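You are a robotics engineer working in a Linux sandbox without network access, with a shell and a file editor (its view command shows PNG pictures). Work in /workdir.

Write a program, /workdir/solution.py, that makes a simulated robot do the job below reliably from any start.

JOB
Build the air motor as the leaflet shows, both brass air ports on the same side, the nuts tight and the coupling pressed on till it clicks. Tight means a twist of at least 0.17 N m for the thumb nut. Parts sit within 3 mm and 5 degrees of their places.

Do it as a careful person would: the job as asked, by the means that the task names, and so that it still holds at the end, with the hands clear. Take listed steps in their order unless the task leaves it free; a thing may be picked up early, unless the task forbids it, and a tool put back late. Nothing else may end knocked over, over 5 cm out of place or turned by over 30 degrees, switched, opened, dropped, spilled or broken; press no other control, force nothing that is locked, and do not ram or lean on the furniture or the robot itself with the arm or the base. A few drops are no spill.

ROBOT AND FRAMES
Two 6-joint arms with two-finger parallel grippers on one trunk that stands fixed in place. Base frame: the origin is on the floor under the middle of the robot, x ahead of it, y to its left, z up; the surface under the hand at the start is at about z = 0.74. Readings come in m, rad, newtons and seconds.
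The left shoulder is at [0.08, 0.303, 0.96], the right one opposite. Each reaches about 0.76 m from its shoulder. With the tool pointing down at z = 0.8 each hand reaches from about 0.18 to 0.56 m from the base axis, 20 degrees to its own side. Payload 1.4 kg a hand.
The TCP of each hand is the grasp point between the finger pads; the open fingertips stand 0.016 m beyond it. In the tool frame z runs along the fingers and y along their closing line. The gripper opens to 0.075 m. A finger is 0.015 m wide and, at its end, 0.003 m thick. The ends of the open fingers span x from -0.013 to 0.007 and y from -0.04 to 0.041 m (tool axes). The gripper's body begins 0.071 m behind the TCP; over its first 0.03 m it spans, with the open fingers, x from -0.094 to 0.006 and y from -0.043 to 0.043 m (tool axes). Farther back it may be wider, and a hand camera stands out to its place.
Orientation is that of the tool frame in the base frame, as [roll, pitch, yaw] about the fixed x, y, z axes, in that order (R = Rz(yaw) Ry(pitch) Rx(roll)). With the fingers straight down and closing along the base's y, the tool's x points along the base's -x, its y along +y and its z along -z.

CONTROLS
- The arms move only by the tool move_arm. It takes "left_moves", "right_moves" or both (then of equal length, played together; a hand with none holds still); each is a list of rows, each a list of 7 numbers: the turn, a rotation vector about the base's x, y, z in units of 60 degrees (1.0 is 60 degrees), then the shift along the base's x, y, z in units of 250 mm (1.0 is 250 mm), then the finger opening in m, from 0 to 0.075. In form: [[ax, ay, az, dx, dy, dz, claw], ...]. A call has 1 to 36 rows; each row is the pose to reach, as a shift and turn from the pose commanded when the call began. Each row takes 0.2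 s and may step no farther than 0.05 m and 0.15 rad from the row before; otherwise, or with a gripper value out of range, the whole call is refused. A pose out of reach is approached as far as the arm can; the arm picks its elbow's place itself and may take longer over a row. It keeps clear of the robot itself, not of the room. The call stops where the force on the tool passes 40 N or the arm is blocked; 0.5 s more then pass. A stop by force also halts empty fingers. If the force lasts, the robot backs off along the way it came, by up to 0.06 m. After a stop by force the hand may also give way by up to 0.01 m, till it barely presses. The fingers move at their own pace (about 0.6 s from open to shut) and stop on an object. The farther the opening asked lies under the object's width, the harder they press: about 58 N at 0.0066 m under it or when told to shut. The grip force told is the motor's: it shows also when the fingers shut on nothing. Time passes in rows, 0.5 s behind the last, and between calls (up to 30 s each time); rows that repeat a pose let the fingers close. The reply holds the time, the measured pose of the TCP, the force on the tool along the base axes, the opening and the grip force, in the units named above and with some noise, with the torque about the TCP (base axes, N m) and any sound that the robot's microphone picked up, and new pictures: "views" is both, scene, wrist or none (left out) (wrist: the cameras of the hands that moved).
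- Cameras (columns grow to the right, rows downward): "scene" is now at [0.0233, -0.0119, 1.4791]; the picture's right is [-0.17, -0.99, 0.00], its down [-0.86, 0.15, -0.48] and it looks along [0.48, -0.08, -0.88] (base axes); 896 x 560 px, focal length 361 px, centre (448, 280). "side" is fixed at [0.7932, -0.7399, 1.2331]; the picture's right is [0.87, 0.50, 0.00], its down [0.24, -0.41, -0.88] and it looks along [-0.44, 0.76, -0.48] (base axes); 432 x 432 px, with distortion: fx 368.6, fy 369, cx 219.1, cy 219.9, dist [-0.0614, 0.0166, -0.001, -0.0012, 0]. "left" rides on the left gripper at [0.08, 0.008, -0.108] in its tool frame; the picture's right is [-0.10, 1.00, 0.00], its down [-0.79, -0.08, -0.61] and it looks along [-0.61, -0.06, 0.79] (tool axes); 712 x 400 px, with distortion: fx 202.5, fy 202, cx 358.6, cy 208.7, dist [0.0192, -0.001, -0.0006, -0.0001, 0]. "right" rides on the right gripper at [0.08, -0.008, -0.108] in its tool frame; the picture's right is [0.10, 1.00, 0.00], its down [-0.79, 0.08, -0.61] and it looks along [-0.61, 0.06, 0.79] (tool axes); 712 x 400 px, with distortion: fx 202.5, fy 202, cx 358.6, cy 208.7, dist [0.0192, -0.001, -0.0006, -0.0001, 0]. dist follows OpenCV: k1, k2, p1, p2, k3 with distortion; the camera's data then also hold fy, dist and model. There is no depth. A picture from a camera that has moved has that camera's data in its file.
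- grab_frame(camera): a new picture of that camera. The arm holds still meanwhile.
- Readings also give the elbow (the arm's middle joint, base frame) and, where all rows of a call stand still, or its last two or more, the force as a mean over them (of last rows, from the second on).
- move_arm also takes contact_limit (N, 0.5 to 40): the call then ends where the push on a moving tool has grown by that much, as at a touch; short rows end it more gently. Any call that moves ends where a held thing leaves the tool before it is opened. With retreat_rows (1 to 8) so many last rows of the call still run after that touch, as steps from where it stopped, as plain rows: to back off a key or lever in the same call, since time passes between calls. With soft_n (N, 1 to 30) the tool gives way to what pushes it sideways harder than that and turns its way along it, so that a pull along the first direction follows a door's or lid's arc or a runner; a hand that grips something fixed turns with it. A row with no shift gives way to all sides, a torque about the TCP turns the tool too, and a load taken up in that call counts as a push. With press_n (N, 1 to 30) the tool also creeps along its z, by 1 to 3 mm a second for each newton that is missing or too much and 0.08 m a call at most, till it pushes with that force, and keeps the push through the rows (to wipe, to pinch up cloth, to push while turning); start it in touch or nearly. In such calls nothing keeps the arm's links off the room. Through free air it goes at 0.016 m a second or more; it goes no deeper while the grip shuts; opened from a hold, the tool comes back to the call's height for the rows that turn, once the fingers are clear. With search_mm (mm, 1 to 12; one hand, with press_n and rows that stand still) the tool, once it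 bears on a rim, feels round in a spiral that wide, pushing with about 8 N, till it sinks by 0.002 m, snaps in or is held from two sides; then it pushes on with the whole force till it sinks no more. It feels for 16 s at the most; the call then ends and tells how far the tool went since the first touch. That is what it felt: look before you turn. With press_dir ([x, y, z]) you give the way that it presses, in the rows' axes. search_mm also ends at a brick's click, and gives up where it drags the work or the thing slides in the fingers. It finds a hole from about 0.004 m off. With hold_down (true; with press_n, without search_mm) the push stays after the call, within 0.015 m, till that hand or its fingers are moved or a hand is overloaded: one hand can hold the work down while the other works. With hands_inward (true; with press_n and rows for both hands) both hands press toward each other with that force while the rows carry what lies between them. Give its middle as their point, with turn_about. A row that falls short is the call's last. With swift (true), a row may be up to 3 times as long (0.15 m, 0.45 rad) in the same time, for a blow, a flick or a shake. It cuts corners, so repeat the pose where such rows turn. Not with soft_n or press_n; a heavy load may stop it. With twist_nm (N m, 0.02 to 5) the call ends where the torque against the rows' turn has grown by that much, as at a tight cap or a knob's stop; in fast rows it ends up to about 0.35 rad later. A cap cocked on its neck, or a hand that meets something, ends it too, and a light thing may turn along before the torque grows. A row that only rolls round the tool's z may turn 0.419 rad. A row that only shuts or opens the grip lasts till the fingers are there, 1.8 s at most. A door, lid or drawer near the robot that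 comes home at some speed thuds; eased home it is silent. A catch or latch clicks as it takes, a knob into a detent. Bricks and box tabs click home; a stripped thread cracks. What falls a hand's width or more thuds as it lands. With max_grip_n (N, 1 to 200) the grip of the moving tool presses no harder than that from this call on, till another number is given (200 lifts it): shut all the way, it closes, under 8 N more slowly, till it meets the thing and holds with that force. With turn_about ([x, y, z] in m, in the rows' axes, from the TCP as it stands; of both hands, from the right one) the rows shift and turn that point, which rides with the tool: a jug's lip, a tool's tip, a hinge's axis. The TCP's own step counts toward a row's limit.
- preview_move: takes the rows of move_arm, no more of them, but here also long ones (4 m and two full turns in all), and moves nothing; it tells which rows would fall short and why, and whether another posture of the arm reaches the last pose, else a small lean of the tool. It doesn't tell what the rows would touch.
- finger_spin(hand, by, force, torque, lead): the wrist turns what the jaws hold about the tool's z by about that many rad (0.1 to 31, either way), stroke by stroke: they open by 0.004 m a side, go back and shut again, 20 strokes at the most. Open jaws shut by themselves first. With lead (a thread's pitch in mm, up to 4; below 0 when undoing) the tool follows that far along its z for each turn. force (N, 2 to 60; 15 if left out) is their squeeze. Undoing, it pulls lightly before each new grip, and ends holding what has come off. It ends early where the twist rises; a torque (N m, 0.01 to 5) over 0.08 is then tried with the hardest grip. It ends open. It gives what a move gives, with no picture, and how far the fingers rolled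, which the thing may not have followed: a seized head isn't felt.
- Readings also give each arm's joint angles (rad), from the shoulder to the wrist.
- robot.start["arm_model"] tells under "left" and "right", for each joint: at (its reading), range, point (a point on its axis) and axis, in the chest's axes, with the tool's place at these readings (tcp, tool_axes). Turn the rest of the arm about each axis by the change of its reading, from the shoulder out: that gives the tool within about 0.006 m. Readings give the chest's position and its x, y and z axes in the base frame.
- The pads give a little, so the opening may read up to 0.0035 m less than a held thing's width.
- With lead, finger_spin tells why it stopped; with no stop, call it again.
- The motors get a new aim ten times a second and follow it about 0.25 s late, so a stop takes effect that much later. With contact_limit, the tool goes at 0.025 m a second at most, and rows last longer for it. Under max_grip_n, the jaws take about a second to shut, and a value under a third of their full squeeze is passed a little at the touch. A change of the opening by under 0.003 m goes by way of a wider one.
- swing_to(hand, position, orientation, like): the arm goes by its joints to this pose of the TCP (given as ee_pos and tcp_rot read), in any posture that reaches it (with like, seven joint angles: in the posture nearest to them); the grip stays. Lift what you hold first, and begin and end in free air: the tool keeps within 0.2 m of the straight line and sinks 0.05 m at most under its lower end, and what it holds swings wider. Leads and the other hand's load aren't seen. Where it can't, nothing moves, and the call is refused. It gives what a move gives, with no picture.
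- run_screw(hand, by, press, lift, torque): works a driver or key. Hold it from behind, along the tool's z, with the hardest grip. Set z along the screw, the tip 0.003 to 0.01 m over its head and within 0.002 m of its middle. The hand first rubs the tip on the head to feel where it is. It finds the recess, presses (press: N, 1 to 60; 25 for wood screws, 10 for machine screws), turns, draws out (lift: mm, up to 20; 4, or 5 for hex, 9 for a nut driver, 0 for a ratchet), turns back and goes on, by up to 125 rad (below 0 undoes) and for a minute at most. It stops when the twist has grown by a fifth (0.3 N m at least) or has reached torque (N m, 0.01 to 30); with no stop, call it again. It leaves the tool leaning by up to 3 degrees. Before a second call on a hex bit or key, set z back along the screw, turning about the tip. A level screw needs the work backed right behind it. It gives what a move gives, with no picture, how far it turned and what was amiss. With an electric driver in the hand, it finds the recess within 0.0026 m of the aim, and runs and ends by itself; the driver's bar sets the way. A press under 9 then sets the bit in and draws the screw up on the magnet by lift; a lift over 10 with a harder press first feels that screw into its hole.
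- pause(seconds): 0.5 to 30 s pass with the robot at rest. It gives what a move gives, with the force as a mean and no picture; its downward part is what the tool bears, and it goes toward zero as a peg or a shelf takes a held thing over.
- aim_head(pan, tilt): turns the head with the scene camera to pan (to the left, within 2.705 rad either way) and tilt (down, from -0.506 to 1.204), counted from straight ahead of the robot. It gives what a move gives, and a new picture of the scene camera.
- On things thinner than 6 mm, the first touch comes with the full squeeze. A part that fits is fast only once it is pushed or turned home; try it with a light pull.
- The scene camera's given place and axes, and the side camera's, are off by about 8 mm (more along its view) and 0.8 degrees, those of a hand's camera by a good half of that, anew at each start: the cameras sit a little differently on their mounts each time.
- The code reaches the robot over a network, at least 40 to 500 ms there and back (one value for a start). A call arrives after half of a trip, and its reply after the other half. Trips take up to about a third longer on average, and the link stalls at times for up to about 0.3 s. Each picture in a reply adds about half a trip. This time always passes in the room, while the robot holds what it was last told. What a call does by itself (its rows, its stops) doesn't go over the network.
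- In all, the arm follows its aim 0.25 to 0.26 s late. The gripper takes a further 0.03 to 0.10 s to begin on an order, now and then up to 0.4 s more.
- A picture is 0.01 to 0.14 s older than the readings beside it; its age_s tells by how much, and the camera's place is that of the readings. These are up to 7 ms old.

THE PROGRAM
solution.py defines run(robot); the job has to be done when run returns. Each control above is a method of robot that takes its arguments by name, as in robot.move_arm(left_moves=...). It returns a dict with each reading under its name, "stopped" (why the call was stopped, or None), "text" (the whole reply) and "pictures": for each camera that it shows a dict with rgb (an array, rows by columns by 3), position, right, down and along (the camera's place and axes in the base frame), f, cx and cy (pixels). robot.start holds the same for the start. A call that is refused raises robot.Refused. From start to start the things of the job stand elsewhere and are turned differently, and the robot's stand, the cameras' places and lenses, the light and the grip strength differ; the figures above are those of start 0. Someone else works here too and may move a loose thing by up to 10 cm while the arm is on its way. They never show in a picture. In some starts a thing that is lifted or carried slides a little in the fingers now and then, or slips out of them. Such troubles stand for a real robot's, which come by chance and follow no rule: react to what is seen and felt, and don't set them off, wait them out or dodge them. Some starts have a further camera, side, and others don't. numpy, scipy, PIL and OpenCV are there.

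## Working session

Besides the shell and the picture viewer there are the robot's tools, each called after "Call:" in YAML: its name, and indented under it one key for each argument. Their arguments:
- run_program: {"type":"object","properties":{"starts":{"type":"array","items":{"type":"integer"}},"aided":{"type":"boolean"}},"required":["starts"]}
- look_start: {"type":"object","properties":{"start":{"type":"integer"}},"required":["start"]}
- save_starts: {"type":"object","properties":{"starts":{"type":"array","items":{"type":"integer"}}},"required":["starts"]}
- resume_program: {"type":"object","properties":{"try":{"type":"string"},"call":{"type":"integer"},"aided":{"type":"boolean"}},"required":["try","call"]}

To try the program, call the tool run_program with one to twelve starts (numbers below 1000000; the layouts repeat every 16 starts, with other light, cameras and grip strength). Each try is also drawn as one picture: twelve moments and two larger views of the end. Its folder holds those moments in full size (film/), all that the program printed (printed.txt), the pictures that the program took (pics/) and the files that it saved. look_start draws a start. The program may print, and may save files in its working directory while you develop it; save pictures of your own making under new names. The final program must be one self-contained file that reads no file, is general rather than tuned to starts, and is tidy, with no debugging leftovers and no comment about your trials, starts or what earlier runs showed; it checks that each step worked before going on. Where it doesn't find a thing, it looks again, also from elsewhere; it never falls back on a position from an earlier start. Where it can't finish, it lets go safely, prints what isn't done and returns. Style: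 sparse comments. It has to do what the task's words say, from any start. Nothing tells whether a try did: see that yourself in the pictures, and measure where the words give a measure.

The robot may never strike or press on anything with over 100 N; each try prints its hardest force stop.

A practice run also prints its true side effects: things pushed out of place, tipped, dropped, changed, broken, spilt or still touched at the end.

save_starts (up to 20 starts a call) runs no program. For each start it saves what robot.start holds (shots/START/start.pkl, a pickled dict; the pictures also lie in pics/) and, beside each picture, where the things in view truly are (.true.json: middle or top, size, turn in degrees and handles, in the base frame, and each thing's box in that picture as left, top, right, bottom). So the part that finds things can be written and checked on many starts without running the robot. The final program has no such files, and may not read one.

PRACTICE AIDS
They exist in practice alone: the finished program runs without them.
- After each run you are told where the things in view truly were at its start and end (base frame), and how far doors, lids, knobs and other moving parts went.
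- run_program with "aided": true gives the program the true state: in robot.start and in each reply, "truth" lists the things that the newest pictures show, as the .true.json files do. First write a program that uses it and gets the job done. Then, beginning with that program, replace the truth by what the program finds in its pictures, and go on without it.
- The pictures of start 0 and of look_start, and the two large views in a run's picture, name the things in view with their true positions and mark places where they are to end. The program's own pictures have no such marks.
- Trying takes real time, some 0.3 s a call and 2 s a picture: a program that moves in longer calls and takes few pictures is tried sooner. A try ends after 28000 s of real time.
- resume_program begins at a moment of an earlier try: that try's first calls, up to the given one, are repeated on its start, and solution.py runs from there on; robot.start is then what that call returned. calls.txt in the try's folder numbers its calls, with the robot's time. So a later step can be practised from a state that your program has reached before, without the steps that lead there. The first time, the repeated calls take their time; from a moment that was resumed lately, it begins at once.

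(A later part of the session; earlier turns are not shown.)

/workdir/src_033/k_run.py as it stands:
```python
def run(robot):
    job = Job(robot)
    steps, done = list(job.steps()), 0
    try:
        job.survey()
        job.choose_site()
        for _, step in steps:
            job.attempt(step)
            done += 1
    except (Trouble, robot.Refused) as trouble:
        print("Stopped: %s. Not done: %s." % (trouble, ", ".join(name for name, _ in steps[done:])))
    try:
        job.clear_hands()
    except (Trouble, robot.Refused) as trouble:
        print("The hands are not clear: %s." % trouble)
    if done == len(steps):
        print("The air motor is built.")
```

```bash
cd /workdir; cat src/g_grasp.py; cat src/k_run.py
```

```text
# ---------------------------------------------------------------- choosing a grip

TILTS = np.array([0, 10, 20, 30, 38, 45, 50, 52.5, 55, 60, 62, 64, -15]) * DEG
AROUND = np.arange(-180, 180, 15) * DEG


class Grip:
    """Where a part is gripped: how low the fingertips reach on it, its width there, and from which headings."""

    def __init__(self, tip, width, turns=None, back=0.0, room=22):
        self.tip, self.width, self.back = tip * MM, width * MM, back * MM
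        self.turns = None if turns is None else np.array([t + k for t in turns for k in (0, 180)]) * DEG
        self.wide, self.narrow = min(0.075, self.width + room * MM), self.width + 0.008

    def tool(self, turn, tilt):
        """The tool's pose in the part's frame."""
        R = tool_axes(turn, tilt)
        pad = np.array([4 * MM * np.clip(tilt / (30 * DEG), -1, 1), 0, 0.016])
        return pose(R, rz(turn) @ [-self.back, 0, self.tip] - R @ pad)

    def holds(self, tilts):
        """Pairs of a cost and the tool's poses on the part that have it."""
        return [(1.5 * tilt ** 2 + 0.3 * (tilt < 0), [self.tool(a, tilt) for a in (AROUND if self.turns is None else self.turns)])
                for tilt in TILTS if tilts[0] - 0.1 < tilt / DEG < tilts[1] + 0.1]


class Pinch(Grip):
    """A grip on a fallen part, at a place on its axis and at the given angles between the fingers and that axis."""

    def __init__(self, place, width, turns, angles):
        super().__init__(place - 4, width, turns)
        self.angles = np.array(angles) * DEG

    def holds(self, tilts):
        ways = [tool_axes(turn + np.pi * (a < 0), a) for turn in self.turns for a in self.angles]
        return [(0.0, [pose(R, UP * (self.tip + 0.004) - 0.0105 * R[:, 2]) for R in ways])]


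GRIPS = {"base": [Grip(5, 54, (-33, 33)), Grip(8, 54, (-33, 33))], "cylinder": [Grip(16, 54, (-33, 33))],
         "plate": [Grip(2.5, 54, (-30, 0, 30)), Grip(6, 54, (-30, 0, 30))], "rotor": [Grip(55, 10, range(0, 180, 15), room=36)],
         "bearing": [Grip(4.5, 26)], "nut": [Grip(16, 24)],
         "vane": [Grip(28, 3, (0,), 3), Grip(31, 3, (0,), 3.5), Grip(31.5, 3, (-7, 7), 3.5)],
         "coupling": [Grip(10, 22), Grip(16.5, 22, back=-1), Grip(26.5, 15, back=-1.5)]}
SHAFT, FLANKS, NUT = Grip(63, 10, range(0, 180, 15)), Grip(44, 55.5, (-8, 0, 8), -1), Grip(18, 24, room=11)
PINCHES = {"nut": (20, 24, [0]), "coupling": (13, 22, [0]), "rotor": (33, 36, [0]), "cylinder": (25, 54, [-34, 34])}
SHANK = Pinch(5, 14, [0], (-124, -130, -136, 138, 143))
WEIGHTS = {"base": 4.0, "cylinder": 1.7, "plate": 2.5, "rotor": 2.5, "bearing": 0.2, "vane": 0.0, "nut": 0.4, "coupling": 0.3}


def strain(arm, T, gaps, points, rise, least=0.0025):
    """The cost of coming down to T from rise above it; infinite where that cannot be done."""
    room = arm.reach(T)
    if room < 0.03:
        return np.inf
    room = min(room, arm.reach(arm.above(T, rise)))
    if room < 0.03 or arm.reach(shifted(T, 0.004 * arm.outward(T))) < 0:
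        return np.inf
    floor = min(apply(T, p)[:, 2].min() for p in Gripper.BODY) - TABLE - 0.002
    P, q = apply(inv(T), points), arm.tool.joints_for(T)[0]
    free = min(floor, *(Gripper.distance(P - h * T[2, :3], gap) for h in (0, 0.012, 0.03) for gap in gaps))
    if free < least:
        return np.inf
    failed = sum(norm(d[:3]) < 0.08 and norm(d[3:]) < 0.35 for d in (twist(T, U) for U in arm.failures))
    stretched = 2 * ramp(q[2], 52 * DEG, 26 * DEG) + 3 * ramp(q[2], 36 * DEG, 26 * DEG)
    return 0.04 / room + stretched + failed + (floor < 0.007) + 0.003 / (free - least + 0.001) + 0.1 * abs(q[5])


class Plan:
    """Which arm takes which thing, the tool's pose on the thing, and the thing's pose at the end."""

    def __init__(self, cost, arm, thing, grip, hold, target):
        self.cost, self.arm, self.thing, self.grip, self.hold, self.target = cost, arm, thing, grip, hold, target


def spun(targets, turns=AROUND):
    return [T @ pose(rz(a)) for T in targets for a in turns]


def best_end(arm, grip, ends, points, rise):
    """The cheapest of the tool poses at which a part might be left, as (cost, pose)."""
    return min(((strain(arm, T, (grip.width, grip.narrow), points, rise, -0.001), T) for T in ends), key=lambda e: e[0])


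def plan_carry(scene, arms, thing, targets, rise, tilts=(-15, 60), grips=None, headings=AROUND, sweep=0.0, here=None):
    """The best way to take a thing, unless it is held already, and bring it down to one of the targets; or None."""
    here, best = thing.pose() if here is None else here, None
    points = [scene.cloud(T[:3, 3], 0.3, thing) for T in (here, targets[0])]
    for arm in arms:
        if arm.held is thing:
            turns = [0] if thing.shape.period or lying(targets[0]) else np.subtract(headings, heading(inv(thing.rel)) + np.pi)
            cost, end = best_end(arm, arm.grip, [T @ inv(thing.rel) for T in spun(targets, turns)], points[1], rise)
            return Plan(cost, arm, thing, arm.grip, inv(thing.rel), end @ thing.rel) if cost < np.inf else None
    skin = np.vstack([apply(inv(thing.pose()) @ t.pose(), t.shape.skin) for t in scene.things if t.rides_on(thing)])
    for grip in grips or GRIPS[thing.name]:
        own = skin[skin[:, 2] > grip.tip + 0.03]
        for base, holds in grip.holds(tilts):
            for arm in (a for a in arms if not a.held and (not best or best.cost > base + 0.4)):
                end = None
                for hold in holds:
                    cost = base + strain(arm, here @ hold, [grip.wide], points[0], 0.025)
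                    if cost == np.inf or Gripper.distance(apply(inv(hold), own), grip.wide, False) < 0.001:
                        continue
                    if end is None or grip.turns is not None:
                        turns = np.subtract(headings, heading(hold) + np.pi) if grip.turns is None else [0]
                        more, end = best_end(arm, grip, [T @ hold for T in spun(targets, turns)], points[1], rise)
                    if sweep and more < np.inf:
                        more += max(strain(arm, here @ pose(rz(a)) @ hold, [grip.width], points[0], rise)
                                    for a in np.linspace(0, sweep, 6)[1:-1])
                    if cost + more < (best.cost if best else np.inf):
                        best = Plan(cost + more, arm, thing, grip, hold, end @ inv(hold))
        if best:
            break
    return best
def run(robot):
    job, todo = Job(robot), [("the whole motor",)]
    try:
        job.prepare()
        todo = list(job.steps())
        while todo:
            job.attempt(*todo[0][1:])
            todo.pop(0)
    except Exception as trouble:
        print("Stopped, since %s. Not done: %s." % (trouble, ", ".join(step[0] for step in todo)))
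    for last in (False, False, True):
        try:
            job.clear_hands()
            break
        except Exception as trouble:
            if last:
                print("The hands are not clear, since %s." % trouble)
    if not todo:
        print("The air motor is built.")
```

```bash
cd /workdir; cat src/i_hands.py
```

```text
# ---------------------------------------------------------------- taking and leaving things

class Hands(Bench):
    def come_to(self, plan, alone=True):
        """Brings the open fingers round a thing."""
        arm, thing, grip, planned = plan.arm, plan.thing, plan.grip, plan.thing.pose()
        self.sought = whole = self.base if thing in self.built else thing
        if alone:
            arm.other.park()

        def goal(height=0.0):
            return arm.above(thing.pose() @ plan.hold, height)

        def check(most):
            found = arm.look(thing, *self.landmarks(thing), watch=whole)
            d = twist(planned, thing.pose())
            if not (thing in found or thing is whole and len(set(found) & set(self.landmarks(thing))) > 1) \
                    or norm(d[:3]) > most or norm(d[3:]) > 12 * DEG:
                raise Trouble("the %s is not where it was" % thing.name)

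        top = apply(thing.pose(), thing.shape.corners)[:, 2].max()
        arm.travel(arm.raised(goal(), max(top + 0.02, arm.outline(goal())[:, 2].min() + 0.045))[-1], grip.wide)
        check(0.02)
        if self.face_port(thing):
            raise Trouble("the port of the %s is on the other side" % thing.name)
        if norm(twist(planned, thing.pose())[:3]) > 0.005 and \
                strain(arm, goal(), [grip.wide], self.scene.cloud(planned[:3, 3], 0.3, whole), 0.02, 0.001) == np.inf:
            raise Trouble("the %s is not where it was" % thing.name)
        planned = thing.pose()
        arm.follow([*arm.raised(goal(0.02), arm.outline(arm.pose())[:, 2].min() - 0.01)[::-1], goal(0.02)])
        for again in range(3):
            if again:
                arm.line(goal(0.02))
            arm.sink(goal(0.012), 0.8)
            check(0.01)
            arm.sink(goal(0.004), 0.7)
            arm.sink(goal(), 0.3)
            arm.relax()
            check(0.01)
            miss = arm.miss(goal())
            note("  at grip", mm(miss))
            if abs(miss[2]) < 0.0013 + 0.0005 * again and norm(miss[:2]) < 0.0025 + 0.0005 * again:
                break
        if norm(miss) > 0.007:
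            raise Trouble("the fingers do not get round the %s" % thing.name)

    def landmarks(self, thing):
        """The parts of the motor that can be seen, if the thing is on it or on its way there."""
        if thing not in self.built and not isinstance(thing.parent, ToolFrame):
            return []
        return [t for t in self.built[::-1] if t is not thing and t.name not in ("vane", "bearing")]

    @staticmethod
    def close_on(arm, thing, grip):
        arm.grip, arm.grip_gap = grip, arm.fingers(0)[arm.side + "_finger_gap"]
        note("  closed", thing.name, arm.grip_gap)
        if not max(grip.width - 0.005, 0.0008) < arm.grip_gap < grip.width + 0.003:
            raise Trouble("the fingers missed the %s" % thing.name)

    def pick(self, plan):
        arm, thing, grip = plan.arm, plan.thing, plan.grip
        note("PICK", thing.name, arm.side, "%.2f" % plan.cost, show(thing.pose() @ plan.hold), show(plan.target @ plan.hold))
        if arm.held is thing:
            return
        self.come_to(plan)
        self.close_on(arm, thing, grip)
        arm.held, arm.load = thing, sum(WEIGHTS[t.name] for t in self.scene.things if t.rides_on(thing))
        thing.attach(arm.tool)
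        thing.loosen(spread([0.4, 2, 0.3], [2, 0.7, 2]), arm.pose())
        arm.tool.forget(0.7)
        point = [0, 0, grip.tip + 0.004]
        self.filter.constrain(arm.tool, thing, lambda T: [apply(T, point)[1], T[1, 2]], [0.2 * MM, 0.4 * DEG])
        if thing.name == "vane":
            self.filter.constrain(arm.tool, thing, lambda T: T[1, 0], 0.3 * DEG)
        self.lift(arm)
        self.see_held(arm)

    @staticmethod
    def see_held(arm, *marks, watch=None):
        found = arm.look(arm.held, *marks, watch=watch)
        if arm.held not in found:
            raise Trouble("the %s sits askew in the fingers" % arm.held.name)
        return found

    def lift(self, arm, height=0.025):
        """Straight up, and clear of the motor if the load is on it."""
        level = arm.outline(arm.pose())[:, 2].min() + height
        if arm.held and self.built and arm.held is not self.base \
                and norm(arm.held.pose()[:2, 3] - self.base.pose()[:2, 3]) < 0.05:
            level = max(level, self.motor_top() + 0.012)
        arm.follow(arm.raised(arm.pose(), level), step=0.015)

    def motor_top(self):
        return max(apply(t.pose(), t.shape.corners)[:, 2].max() for t in self.built)

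    @staticmethod
    def release(arm, opening):
        arm.load = 0.0
        arm.relax()
        arm.let_go()
        arm.fingers(opening)
        arm.tool.forget(0.7)

    def set_down(self, plan):
        arm, thing = plan.arm, plan.thing

        def goal(height):
            return shifted(plan.target, UP * height) @ inv(thing.rel)

        arm.travel(goal(0.025))
        arm.look(thing)
        arm.line(goal(0.016))
        arm.sink(goal(0.008), 0.8)
        arm.look(thing)
        arm.sink(goal(0.001))
        arm.sink(goal(-0.001), push=arm.load, step=0.005)
        note("  set down", mm(arm.miss(goal(0))), state(arm))
        self.release(arm, plan.grip.wide)
        self.sought = thing
        thing.loosen(spread([1, 1, 3], [3, 3, 1.5]), pose(None, thing.pose()[:3, 3]))
        self.settle(thing)
        self.lift(arm, 0.03)
        if isinstance(plan.grip, Pinch):
            self.examine(thing)
        elif thing not in arm.look(thing, watch=thing):
            raise Trouble("the %s did not stay where it was put" % thing.name)

    def move(self, plan):
        self.pick(plan)
        self.set_down(plan)

    def free_spots(self, thing, side):
        """Places on the bench, away from the motor, that the hand on that side reaches; the best first."""
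        P = self.scene.cloud(np.array([0.3, 0, TABLE]), 0.7, thing)[::3, :2]
        spots = np.array(block(np.arange(0.28, 0.47, 0.02), side * np.arange(0.1, 0.47, 0.02), [TABLE]))
        spots = spots[self.top[tuple(np.round((spots[:, :2] - GRID[0, 0]) / CELL).astype(int).T)] > 0]
        room = np.array([min(norm(P - s[:2]).min(), norm(s[:2] - self.site[:2, 3]) - 0.06) for s in spots])
        score, best = np.minimum(room - thing.shape.radius, 0.07) - 0.15 * norm(spots[:, :2] - [0.36, 0.2 * side]), []
        for i in np.argsort(-score):
            if room[i] > thing.shape.radius + 0.01 and all(norm(spots[i] - s) > 0.05 for s in best):
                best.append(spots[i])
        return best

    def aside(self, thing, rests, grips=None, then=None, spots=3):
        """A plan to leave a thing in one of its rests on a free spot; if possible so that `then` finds a way on from there."""
        side, best = np.sign(thing.pose()[1, 3]) or 1, None
        for spot in self.free_spots(thing, side)[:spots] + self.free_spots(thing, -side)[:spots // 3]:
            targets = [shifted(T, spot) for T in rests]
            first = plan_carry(self.scene, self.arms, thing, targets, 0.025, grips=grips)
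            best = best or first
            if first and (not then or then(first.target)):
                return first
            targets = [T for T in targets if first and len(targets) > 1 and then(T)]
            plan = targets and plan_carry(self.scene, self.arms, thing, targets, 0.025, grips=grips)
            if plan:
                return plan
        return best

    def stand_up(self, thing):
        """A plan that sets a fallen part upright, or else lays it down where that can be done."""
        kind, down = thing.name, way_down(thing)
        steep = Pinch(*PINCHES[kind], (46, 52, 57, 62, -42, -36, -30))
        flat = Pinch(*PINCHES[kind], (90, 110, 70, 130, -90, -70, -110, -50))
        sides = [resting(kind, down if down[1] else (1, 0, 0), a) for a in AROUND[::2]]

        def then(here):
            spot = [*apply(here, thing.shape.middle)[:2], TABLE]
            plan = plan_carry(self.scene, self.arms, thing, spun([pose(None, spot)]), 0.025, grips=[steep], here=here)
            return plan and plan.cost < 3.5

        # A nut on its head may be taken from any side, and the cylinder may stand on either end.
        for R in [rz(np.pi / 3)] * 6 if down[2] > 0 else [ry(np.pi)] * 2 if kind == "cylinder" else [np.eye(3)]:
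            thing.turn(R, thing.shape.middle)
            plan = self.aside(thing, sides, [SHANK], then) if down[2] > 0 \
                else self.aside(thing, spun([np.eye(4)]), [steep], spots=9)
            if plan:
                return plan
        return self.aside(thing, sides, [flat], then, 6)

    def set_aside(self, thing, then=None):
        """Moves a thing to a better place. If it is hemmed in, a neighbour goes instead."""
        near = [t for t in self.scene.things if t.name in ("cylinder", "plate", "nut", "coupling") and t not in (thing, *self.built)
                and norm(t.pose()[:2, 3] - thing.pose()[:2, 3]) < t.shape.span + thing.shape.span + 0.03]
        for mover in (thing, *near):
            if lying(mover.pose()) and mover.name in FALLS:
                plan = self.stand_up(mover)
            else:
                plan = self.aside(mover, spun([np.eye(4)], AROUND[::2] if mover.shape.period else [0]),
                                  then=then if mover is thing else None)
            if plan:
                return self.move(plan)
        raise Trouble("no hand can take the %s" % thing.name)

    def fetch(self, thing, targets, rise, tilts=(-15, 60), headings=AROUND):
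        """Takes a thing so that it can be put on one of the targets, moving it to a better place first if need be."""
        def way(here=None):
            return plan_carry(self.scene, self.arms, thing, targets(), rise, tilts, None, headings, here=here)

        for _ in range(5):
            for arm in self.arms:
                if arm.held and arm.held.name != "vane" and (arm.held is not thing or isinstance(arm.grip, Pinch) or not way()):
                    self.put_away(arm)
            plan = None if thing.parent is self.world and lying(thing.pose()) else way()
            if plan:
                self.pick(plan)
                return plan
            if thing.name == "vane":
                break
            note("RELAY")
            self.set_aside(thing, way)
        raise Trouble("no hand can bring the %s to its place" % thing.name)

    def put_away(self, arm):
        """Leaves what a hand holds on a free spot."""
        thing, rests = arm.held, spun([np.eye(4)], AROUND if arm.held.shape.period else [0])
        self.lift(arm)
        plan = self.aside(thing, rests, spots=12)
        if not plan and isinstance(arm.grip, Pinch):
            down = min(FALLS[thing.name], key=lambda d: abs(d[2]) - d @ thing.rel[2, :3])
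            plan = self.aside(thing, [resting(thing.name, down, a) for a in AROUND], spots=12)
        if not plan:
            raise Trouble("there is no place to leave the %s" % thing.name)
        self.set_down(plan)

    def clear_hands(self, keep=()):
        """Lets go of everything but the kinds of things to keep, and parks the arms."""
        for arm in sorted(self.arms, key=lambda a: -a.pose()[2, 3]):
            low = arm.outline(arm.pose())[:, 2].min()
            if arm.held and arm.held.name not in keep:
                self.put_away(arm)
            elif low < 0.85:
                arm.relax()
                if not arm.held:
                    arm.fingers(max(arm.opening, min(0.075, arm.tool.shape.gap + 0.012)))
                self.lift(arm, 0.855 - low)
            arm.park()
```

```bash
cd /workdir; cat src/f_arm.py; cat src/h_bench.py
```

```text
# ---------------------------------------------------------------- moving the arms

STIFFNESS = np.array([80, 80, 80, 40, 10, 10])
STICK = 2.4 * MM


class Trouble(Exception):
    """A step has failed in a way that the caller may be able to mend."""


class Stopped(Trouble):
    """The robot has ended a move on its force reading."""


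def camera_mount(side):
    s = 1 if side == "left" else -1
    return rigid(pose(np.array([[-0.0975 * s, -0.7866, -0.6097], [0.9952, -0.077 * s, -0.0597 * s], [0, -0.6126, 0.7904]]),
                      [0.08, 0.008 * s, -0.1066]))


class Arm:
    """One arm. Poses given to it are true poses of the tool."""

    def __init__(self, robot, scene, side):
        self.robot, self.scene, self.side = robot, scene, side
        self.tool = ToolFrame(scene.filter, side, robot.start)
        self.camera = Frame(scene.filter, self.tool, camera_mount(side), spread([4, 4, 6], 0.4))
        self.command, self.opening, self.held, self.other = self.tool.reading, 0.075, None, None
        self.reply, self.load, self.trim, self.grip_gap = robot.start, 0.0, np.zeros(3), 0.0
        self.adrift, self.failures = False, []
        self.home = pose(tool_axes(0), [0.24, np.sign(SHOULDER[side][1]) * 0.44, 0.95])
        scene.tools.append(self.tool)

    def pose(self):
        return self.tool.pose()

    def reach(self, *poses):
        """The room left to the joints' ends and to the other arm's side of the bench."""
        return min(min(self.tool.joints_for(T)[1], 3 * (np.sign(self.home[1, 3]) * T[1, 3] + 0.22)) for T in poses)

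    def outward(self, T):
        return unit((T[:3, 3] - SHOULDER[self.side]) * [1, 1, 0])

    def take(self, reply):
        self.reply = reply
        for tool in self.scene.tools:
            tool.read(reply)
        return reply

    def play(self, commands, opening=None, **options):
        self.opening = self.opening if opening is None else opening
        for i in range(0, len(commands), 36):
            part = commands[i:i + 36]
            rows = [[*(rotvec(T[:3, :3] @ self.command[:3, :3].T) / (60 * DEG)).tolist(),
                     *((T[:3, 3] - self.command[:3, 3]) / 0.25).tolist(), float(self.opening)] for T in part]
            reply = self.take(self.robot.move_arm(**{self.side + "_moves": rows}, **options))
            short = "out of reach" in reply["text"]
            self.command = self.tool.reading if reply["stopped"] or short else part[-1]
            self.adrift |= bool(reply["stopped"]) or short
            if self.held and self.tool.shape.gap < 0.45 * self.grip_gap:
                raise Trouble("the %s slipped out of the fingers" % self.let_go().name)
            if reply["stopped"] and "twist_nm" not in options:
                raise Stopped("the %s arm was stopped: %s" % (self.side, reply["stopped"]))
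            if short and norm(commands[-1][:3, 3] - self.command[:3, 3]) > 0.015:
                raise Trouble("the %s arm fell short" % self.side)
            if reply["stopped"] or short:
                break
        return reply

    def let_go(self):
        thing, self.held, self.load = self.held, None, 0.0
        thing.attach(self.scene.world)
        return thing

    def aim(self, T, push=0.0):
        """The joint command that holds the hand at T under its load while it pushes down."""
        q, room = self.tool.joints_for(T)
        if room < -0.01:
            raise Trouble("a pose is out of reach")
        force = (self.load - push) * T[2, :3]
        point = apply(self.held.rel, self.held.shape.middle) if self.held else np.array([0, 0, 0.016])
        return q + jacobian(self.side, q).T @ np.r_[force, np.cross(point, force)] / STIFFNESS

    def follow(self, poses, opening=None, step=0.04, hold=2, push=0.0, **options):
        """Goes through the poses, from each to the next by its joints."""
        commands, q = [self.command], joints(self.side, self.command)
        for T in poses:
            goal = np.clip(self.aim(T, push), Q_MIN - [0, 0, 0.06, 0, 0, 0], Q_MAX)
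            q = goal if q is None else q
            d = twist(commands[-1], forward(self.side, goal))
            n = max(1, int(np.ceil(max(norm(d[:3]) / step, norm(d[3:]) / 0.14))))
            while True:
                part = [forward(self.side, q + (goal - q) * (i + 1) / n) for i in range(n)]
                steps = np.array([twist(a, b) for a, b in zip([commands[-1], *part], part)])
                if norm(steps[:, :3]).max() < 0.048 and norm(steps[:, 3:]).max() < 0.147 or n > 80:
                    break
                n += 1
            commands, q = commands + part, goal
        return self.play(commands[1:] + commands[-1:] * hold, opening, **options)

    def line(self, T, opening=None, step=0.02, **options):
        start = self.pose()
        n = max(1, int(np.ceil(norm(T[:3, 3] - start[:3, 3]) / step)))
        return self.follow([blend(start, T, (i + 1) / n) for i in range(n)], opening, **options)

    def miss(self, T):
        return T[:3, 3] - self.pose()[:3, 3]

    def sink(self, T, gain=0.0, **options):
        """A step down to T. The joints stick, so the command leads by the trim, which is learnt in free air."""
        self.line(shifted(T, self.trim), **options)
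        self.trim = np.clip(self.trim + np.clip(gain * self.miss(T), -0.005, 0.005), -0.012, 0.012)
        return self.miss(T)

    def relax(self):
        """Takes the lead out of the command, so that the hand stays where it is when it is shaken."""
        self.follow([self.pose()], hold=1)

    def fingers(self, opening, **options):
        return self.play([self.command], opening, **options)

    def view(self):
        return View(self.robot.grab_frame(camera=self.side)["pictures"][self.side], self.camera)

    def look(self, *wanted, watch=None):
        """Takes a picture and fits it. The held part may have slid, and the watched one may have been moved."""
        for again in (0, 1):
            if again:
                self.take(self.robot.pause(seconds=0.7))
            view, T = self.view(), self.pose()
            if self.held:
                slide = self.held.variance(spread([0, 0, 4], 0), pose(None, T[:3, 3]))
                slide += self.held.variance(spread([0.5 + 3 * again, 0, 0.5 + 3 * again], [0, 6 + 8 * again, 0]), T)
                self.scene.has_moved(view, self.held, slide)
            if watch:
                shove = watch.variance(spread([6, 6, 0], [0, 0, 8]), pose(None, watch.pose()[:3, 3]))
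                self.scene.has_moved(view, watch, shove)
            found = self.scene.fit(view, wanted)
            if wanted[0] in found and len(set(found) & set(wanted)) >= min(2, len(wanted)):
                break
        return found

    def surface(self, T=None):
        """Points on the hand, the forearm and the upper arm."""
        T = self.pose() if T is None else T
        t = np.linspace(0, 1, 7)[:, None, None, None]
        hand = [(p[:, None] * t + p * (1 - t)).reshape(-1, 3) for p in Gripper.pieces(self.tool.shape.gap)]
        hand = np.unique(np.round(np.vstack(hand) / 0.008), axis=0) * 0.008
        points = chain(self.side, self.tool.joints_for(T)[0])[1]
        bones = np.vstack([np.linspace(points[i], points[i + 1], 9) for i in (1, 2, 3)])
        ball = 0.04 * unit(np.array(block(*[(-1, 0, 1)] * 3), float))
        return np.vstack([apply(T, hand), (bones[:, None] + ball).reshape(-1, 3)])

    def clearance(self, T, gap, points):
        low = min(apply(T, p)[:, 2].min() for p in Gripper.pieces(gap)[::-1]) - TABLE
        return min(low, Gripper.distance(apply(inv(T), points), gap))

    def outline(self, T):
        """Corners of the hand and its load."""
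        P = np.vstack(Gripper.pieces(self.opening))
        return apply(T, np.vstack([P, apply(self.held.rel, self.held.shape.corners)]) if self.held else P)

    def above(self, T, height):
        """A pose higher up. A nearly straight arm misses its aim, so it is drawn in as it rises."""
        q = self.tool.joints_for(T)[0]
        straight = 1 if q is None else ramp(q[2], 55 * DEG, 40 * DEG)
        return shifted(T, height * (UP - 0.4 * straight * self.outward(T)))

    def raised(self, T, level):
        """Poses that take the hand and its load from T up above a level, drawing in where the reach ends."""
        path, need = [], level - self.outline(T)[:, 2].min()
        steps = int(np.ceil(need / 0.03))
        for i in range(steps):
            options = [shifted(self.above(T, need / steps), k * 0.004 * self.outward(T)) for k in (*range(0, -14, -1), 1, 2, 3)]
            T = next((U for bend in (48 * DEG * (i > 0), 0) for U in options
                      if self.reach(U) > 0.015 and self.tool.joints_for(U)[0][2] > bend), options[0])
            path.append(T)
        return path

    def route_room(self, poses, gap):
        """The least room that the hand and its load have along a route, not counting its tight ends."""
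        qs = [self.tool.joints_for(T) for T in poses]
        if min(room for _, room in qs[1:]) < 0:
            return -1.0
        points = np.vstack([self.scene.cloud(self.pose()[:3, 3], 2, self.held), self.other.surface()])
        load = self.held and ConvexHull(apply(self.held.rel, self.held.shape.corners)).equations
        least = 0.03
        for (a, _), (b, _) in zip(qs, qs[1:]):
            for t in np.linspace(0, 1, int(np.abs(b - a).max() / 0.04) + 2)[1:]:
                T = self.tool.true_pose(a + t * (b - a))
                near = points[np.abs(points - T[:3, 3]).max(1) < 0.28]
                room = self.clearance(T, gap, near)
                if self.held:
                    P = apply(inv(T), near[norm(near - T[:3, 3]) < 0.11])
                    room = min(room, self.outline(T)[:, 2].min() - TABLE, *(P @ load[:, :3].T + load[:, 3]).max(1))
                ends = min(norm(T[:3, 3] - E[:3, 3]) for E in (poses[0], poses[-1]))
                least = min(least, room + max(0, 0.014 - 0.25 * ends))
        return least

    def route(self, T, opening=None, least=0.003):
        """Poses that lead to T through free air, or None. Corners are repeated so that they are not cut."""
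        start, best = self.pose(), (least, None)
        gap = max(self.tool.shape.gap, self.opening if opening is None else opening)
        routes = [(0, []), (0.85, []), (0.87, []), (0.89, []), (0.87, [self.home]), (0.835, [])]
        for level, via in routes[int(norm(T[:2, 3] - start[:2, 3]) > 0.04):]:
            up, down = self.raised(start, level), [T, *self.raised(T, level)]
            poses = [*up, *up[-1:] * 2, *via, *down[1:][-1:] * 2, *down[::-1]]
            best = max(best, (self.route_room([start, *poses], gap), poses), key=lambda b: b[0])
            if best[0] > 0.012:
                break
        return best[1]

    def travel(self, T, opening=None, route=None):
        route = route or self.route(T, opening)
        if not route:
            raise Trouble("no free way for the %s arm" % self.side)
        self.follow(route, opening, hold=4)
        self.trim = -STICK * UP
        if norm(self.miss(T)) > 0.025:
            raise Trouble("the %s hand did not get to its place" % self.side)

    def park(self):
        if norm(self.pose()[:3, 3] - self.home[:3, 3]) > 0.02:
            self.travel(self.home, route=self.route(self.home, least=-0.02))
        if self.adrift:
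            # After a move that was cut short, only an absolute move tells again what the robot is aiming at.
            T = forward(self.side, self.aim(self.home))
            self.take(self.robot.swing_to(hand=self.side, position=T[:3, 3].tolist(),
                                          orientation=Rotation.from_matrix(T[:3, :3]).as_euler("xyz").tolist()))
            self.command, self.adrift = T, False
# ---------------------------------------------------------------- knowing the bench

def note(*words):
    pass


class Bench:
    """Finds the things and keeps track of them."""

    def __init__(self, robot):
        self.robot, self.scene = robot, Scene()
        self.filter, self.world = self.scene.filter, self.scene.world
        self.left, self.right = self.arms = [Arm(robot, self.scene, side) for side in SHOULDER]
        self.left.other, self.right.other = self.right, self.left
        self.neck = Frame(self.filter, None, np.eye(4), np.zeros(6))
        self.head = Frame(self.filter, self.neck, np.eye(4), spread([6, 6, 10], 0.8))
        self.built, self.top, self.base, self.sought = [], None, None, None
        for arm in self.arms:
            match = locate(View(robot.start["pictures"][arm.side], arm.camera), arm.tool, [],
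                           self.scene.doubt(arm.camera, arm.tool))
            if match and match.share > 0.4:
                self.filter.commit([term(self.filter, match.outline, match.rel, 1)])
        self.doubt, self.errors = self.filter.P.copy(), [arm.tool.errors.copy() for arm in self.arms]

    def overview(self, pan=0.0, tilt=1.0):
        for arm in self.arms:
            arm.park()
        picture = self.robot.aim_head(pan=pan, tilt=tilt)["pictures"]["scene"]
        self.neck.rel = told_pose(picture)
        return View(picture, self.head)

    def peek(self, point, turn=0.0):
        """Brings a free hand's camera near a point, from a heading turned by about that much. Returns the arm."""
        options = []
        for arm in self.arms:
            out = arm.outward(pose(None, point))
            for a, tilt, back in block(np.linspace(-92, 92, 9) * DEG, TILTS[:5], (0.0, 0.04, 0.08, 0.13, 0.2)):
                yaw = np.arctan2(out[1], out[0]) + a
                T = pose(tool_axes(yaw, tilt), [*(point[:2] - back * rz(yaw)[:2, 0]), 0.865])
                seen, across = apply(inv(T @ arm.camera.rel), point), max(0, -np.sign(arm.home[1, 3]) * T[1, 3])
                rim = max(0, -seen[1] / seen[2] - 0.55)
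                options.append((norm(seen) + 0.03 * tilt + 0.15 * abs(a - turn) + 0.25 * rim + across, arm, T))
        for _, arm, T in sorted(options, key=lambda o: o[0]):
            if not arm.held and arm.reach(T) > 0.08 and arm.clearance(T, 0.06, self.scene.walls) > 0.025:
                arm.other.park()
                route = arm.route(T, 0.06)
                if route:
                    arm.travel(T, 0.06, route)
                    return arm
        raise Trouble("no hand can look there")

    def settle(self, thing, level=TABLE):
        """Takes in that a thing stands or lies on a level."""
        thing.shape, down = shape_at(thing.name, thing.pose()), way_down(thing)
        level += resting(thing.name, down)[2, 3]
        self.filter.constrain(self.world, thing, lambda T: [T[2, 3] - level, *T[:2, :3] @ down], [0.05 * MM, 1e-3, 1e-3])

    def found_at(self, thing, T):
        """Starts afresh with a thing that one picture shows at T."""
        sd = spread([20, 20, 0.05], [0.05, 0.05, 9 * bool(thing.shape.period or lying(T))])
        thing.reset(self.world, T, np.zeros(6))
        thing.loosen(spread([20, 20, 8], [3, 3, 0]) if thing.name == "bearing" else sd, pose(None, T[:3, 3]))
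        thing.shape, thing.nearest = shape_at(thing.name, T), 0.0

    def survey(self, number=0):
        """Finds every thing with the head, then looks at each from near."""
        scene, pans = self.scene, np.array([0, 0.35, -0.35, 0, 0]) + 0.1 * np.sin(2 * number)
        scene.things.clear()
        self.filter.P = np.pad(self.doubt, (0, len(self.filter.x) - len(self.doubt))) * (1 + 0.5 * number)
        for arm, errors in zip(self.arms, self.errors):
            arm.tool.errors = errors.copy()
        for pan, tilt in zip(pans, (1.0, 0.9, 0.9, 0.7, 1.2)):
            view, known = self.overview(pan, tilt), len(scene.things)
            if not known:
                self.top, scene.walls = free_bench(view)
            for kind, count in COUNTS.items():
                need = count - len(scene.all(kind))
                for match in detect(view, kind, scene.things, self.top, need + 2, number > 0)[:need] if need else ():
                    self.found_at(scene.add(kind), match.place)
            scene.fit(view, scene.things[known:])
            if len(scene.things) == sum(COUNTS.values()):
                break
        else:
            raise Trouble("not found: " + ", ".join(k for k, n in COUNTS.items() if len(scene.all(k)) < n))
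        for y in (-0.06, -0.02, 0.02, 0.06):
            vane = scene.add("vane")
            vane.reset(scene.all("vane rack")[0], pose(None, [0, y, 0.006]), spread([0.8, 0.5, 0.2], [1.5, 1, 1]))
            vane.attach(self.world)
        for thing in sorted(scene.things[:-4], key=lambda t: (t.name != "cylinder", t.name == "bearing", t.pose()[1, 3])):
            self.study(thing)
        self.base = scene.all("base")[0]

    def study(self, thing):
        """Looks at a thing from near, and from other sides while there is doubt about it."""
        for turn in np.array([0, 70, -70, 35, -35]) * DEG:
            if not turn and thing.name in ("nut", "coupling", "rotor", "plate") and 0 < thing.nearest < 0.3:
                return
            arm = self.peek(apply(thing.pose(), thing.shape.middle), turn)
            view = arm.view()
            found = self.scene.fit(view, [] if thing.name == "bearing" else [thing], 5)
            if thing.name == "bearing":
                found.update(self.study_bearing(view, thing))
            for other in found:
                distance = norm(view.camera.pose()[:3, 3] - other.pose()[:3, 3])
                other.nearest = min(other.nearest or 1, distance)
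            if thing not in found:
                if not self.find_again(view, thing, 0.14) and turn:
                    break
            elif thing.name == "vane rack":
                return self.scene.fit(view, self.scene.all("vane"), 0)
            elif thing.name == "bearing rack":
                return self.choose(view, thing, [thing.pose(), thing.pose() @ pose(rz(np.pi))], spread([1, 1, 0], [0, 0, 1]))
            elif thing.name == "bearing":
                if turn:
                    return self.rest_bearing(thing)
            elif thing.name not in PORTS or abs(thing.port) > 25 or lying(thing.pose()):
                return self.face_port(thing)
        if thing.name in PORTS and thing.nearest:
            return self.face_port(thing)
        raise Trouble("the %s is not to be seen" % thing.name)

    def face_port(self, thing):
        """Turns the model round if the port was seen on its other flank. Says whether it did."""
        if thing.port >= 0 or lying(thing.pose()):
            return False
        note("  FLIP", thing.name, thing.port)
        thing.turn(rz(np.pi))
        thing.loosen(spread([2, 2, 0], [0, 0, 3]))
        thing.port *= -1
        return True

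    def choose(self, view, thing, places, sd):
        """Moves a thing to the one of several poses that the view bears out best."""
        others = self.scene.things + self.scene.tools
        match = locate(view, thing, others, self.scene.doubt(view.camera, thing) + thing.variance(sd), places)
        if match:
            thing.turn((inv(thing.pose()) @ view.camera.pose() @ match.outline.rel)[:3, :3])
            thing.loosen(sd)
        return self.scene.fit(view, [thing], 0)

    def study_bearing(self, view, bearing):
        """A bearing may sit on its peg, lie beside it or lean on it."""
        T = bearing.pose()
        return self.choose(view, bearing, [T, *(pose(R, T[:3, 3]) for R in LEANS)], spread(1.5, [7, 7, 0]))

    def rest_bearing(self, bearing):
        T, levels = bearing.pose(), TABLE + np.array([0, 0.016, 0.026])
        note("  bearing", show(T))
        if lean(T) < 12 * DEG and np.abs(levels - T[2, 3]).min() < 0.004:
            bearing.loosen(spread(0.5, [3, 3, 0]))
            self.settle(bearing, levels[np.abs(levels - T[2, 3]).argmin()])

    def crown(self, thing):
        """The thing itself, or the top of what is built on it."""
        return next((t for t in self.built[::-1] if t.name in ("plate", "cylinder") and t.rides_on(thing)), thing)

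    def find_again(self, view, thing, reach):
        """Searches a view for a thing that has left its place."""
        others = [t for t in self.scene.things if not t.rides_on(thing)] + self.scene.tools
        part, before = self.crown(thing), thing.pose()
        rel, region = inv(before) @ part.pose(), self.top * (norm(GRID - apply(before, thing.shape.middle)[:2]) < reach)
        matches = detect(view, part.name, others, region, 4, True, rel[2, 3])
        if matches:
            T = matches[0].place @ inv(rel)
            note("  FOUND", thing.name, show(before), "->", show(T), " ".join("%.2f" % m.score for m in matches))
            if part is thing:
                thing.port = 0.0
            if thing.name in PORTS and not lying(T) and np.cos(heading(T) - heading(before)) < 0:
                T = T @ pose(rz(np.pi))
            self.found_at(thing, T)
            self.scene.fit(view, [part], 0)
        return bool(matches)

    def examine(self, thing):
        """Looks anew from near at a thing that may have been disturbed."""
        part = self.crown(thing)
        arm = self.peek(apply(part.pose(), part.shape.middle))
        if part is not thing:
            arm.look(part, thing, watch=thing)
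        else:
            if thing.name in FALLS:
                self.find_again(arm.view(), thing, 0.06)
            thing.nearest = 0.0
            self.study(thing)

    def take_stock(self):
        """Checks with the head that the loose things are where they were, and follows those that are not."""
        view = self.overview()
        loose = [t for t in self.scene.things if t.parent is self.world and "rack" not in t.name]
        found = self.scene.fit(view, [self.crown(t) for t in loose])
        for thing in loose:
            T, match = thing.pose(), found.get(self.crown(thing))
            if match and T[2, 3] > TABLE + 0.005 and norm(T[:2, 3] - self.base.pose()[:2, 3]) < 0.04:
                continue
            doubtful = not match or match.merit < 0.75
            if thing is self.sought:
                if doubtful and not self.find_again(view, thing, 0.2):
                    self.find_again(view, thing, 2)
            elif not doubtful or thing.name == "vane" or not self.find_again(view, thing, 0.2):
                continue
            with suppress(Trouble):
                self.examine(thing)
```

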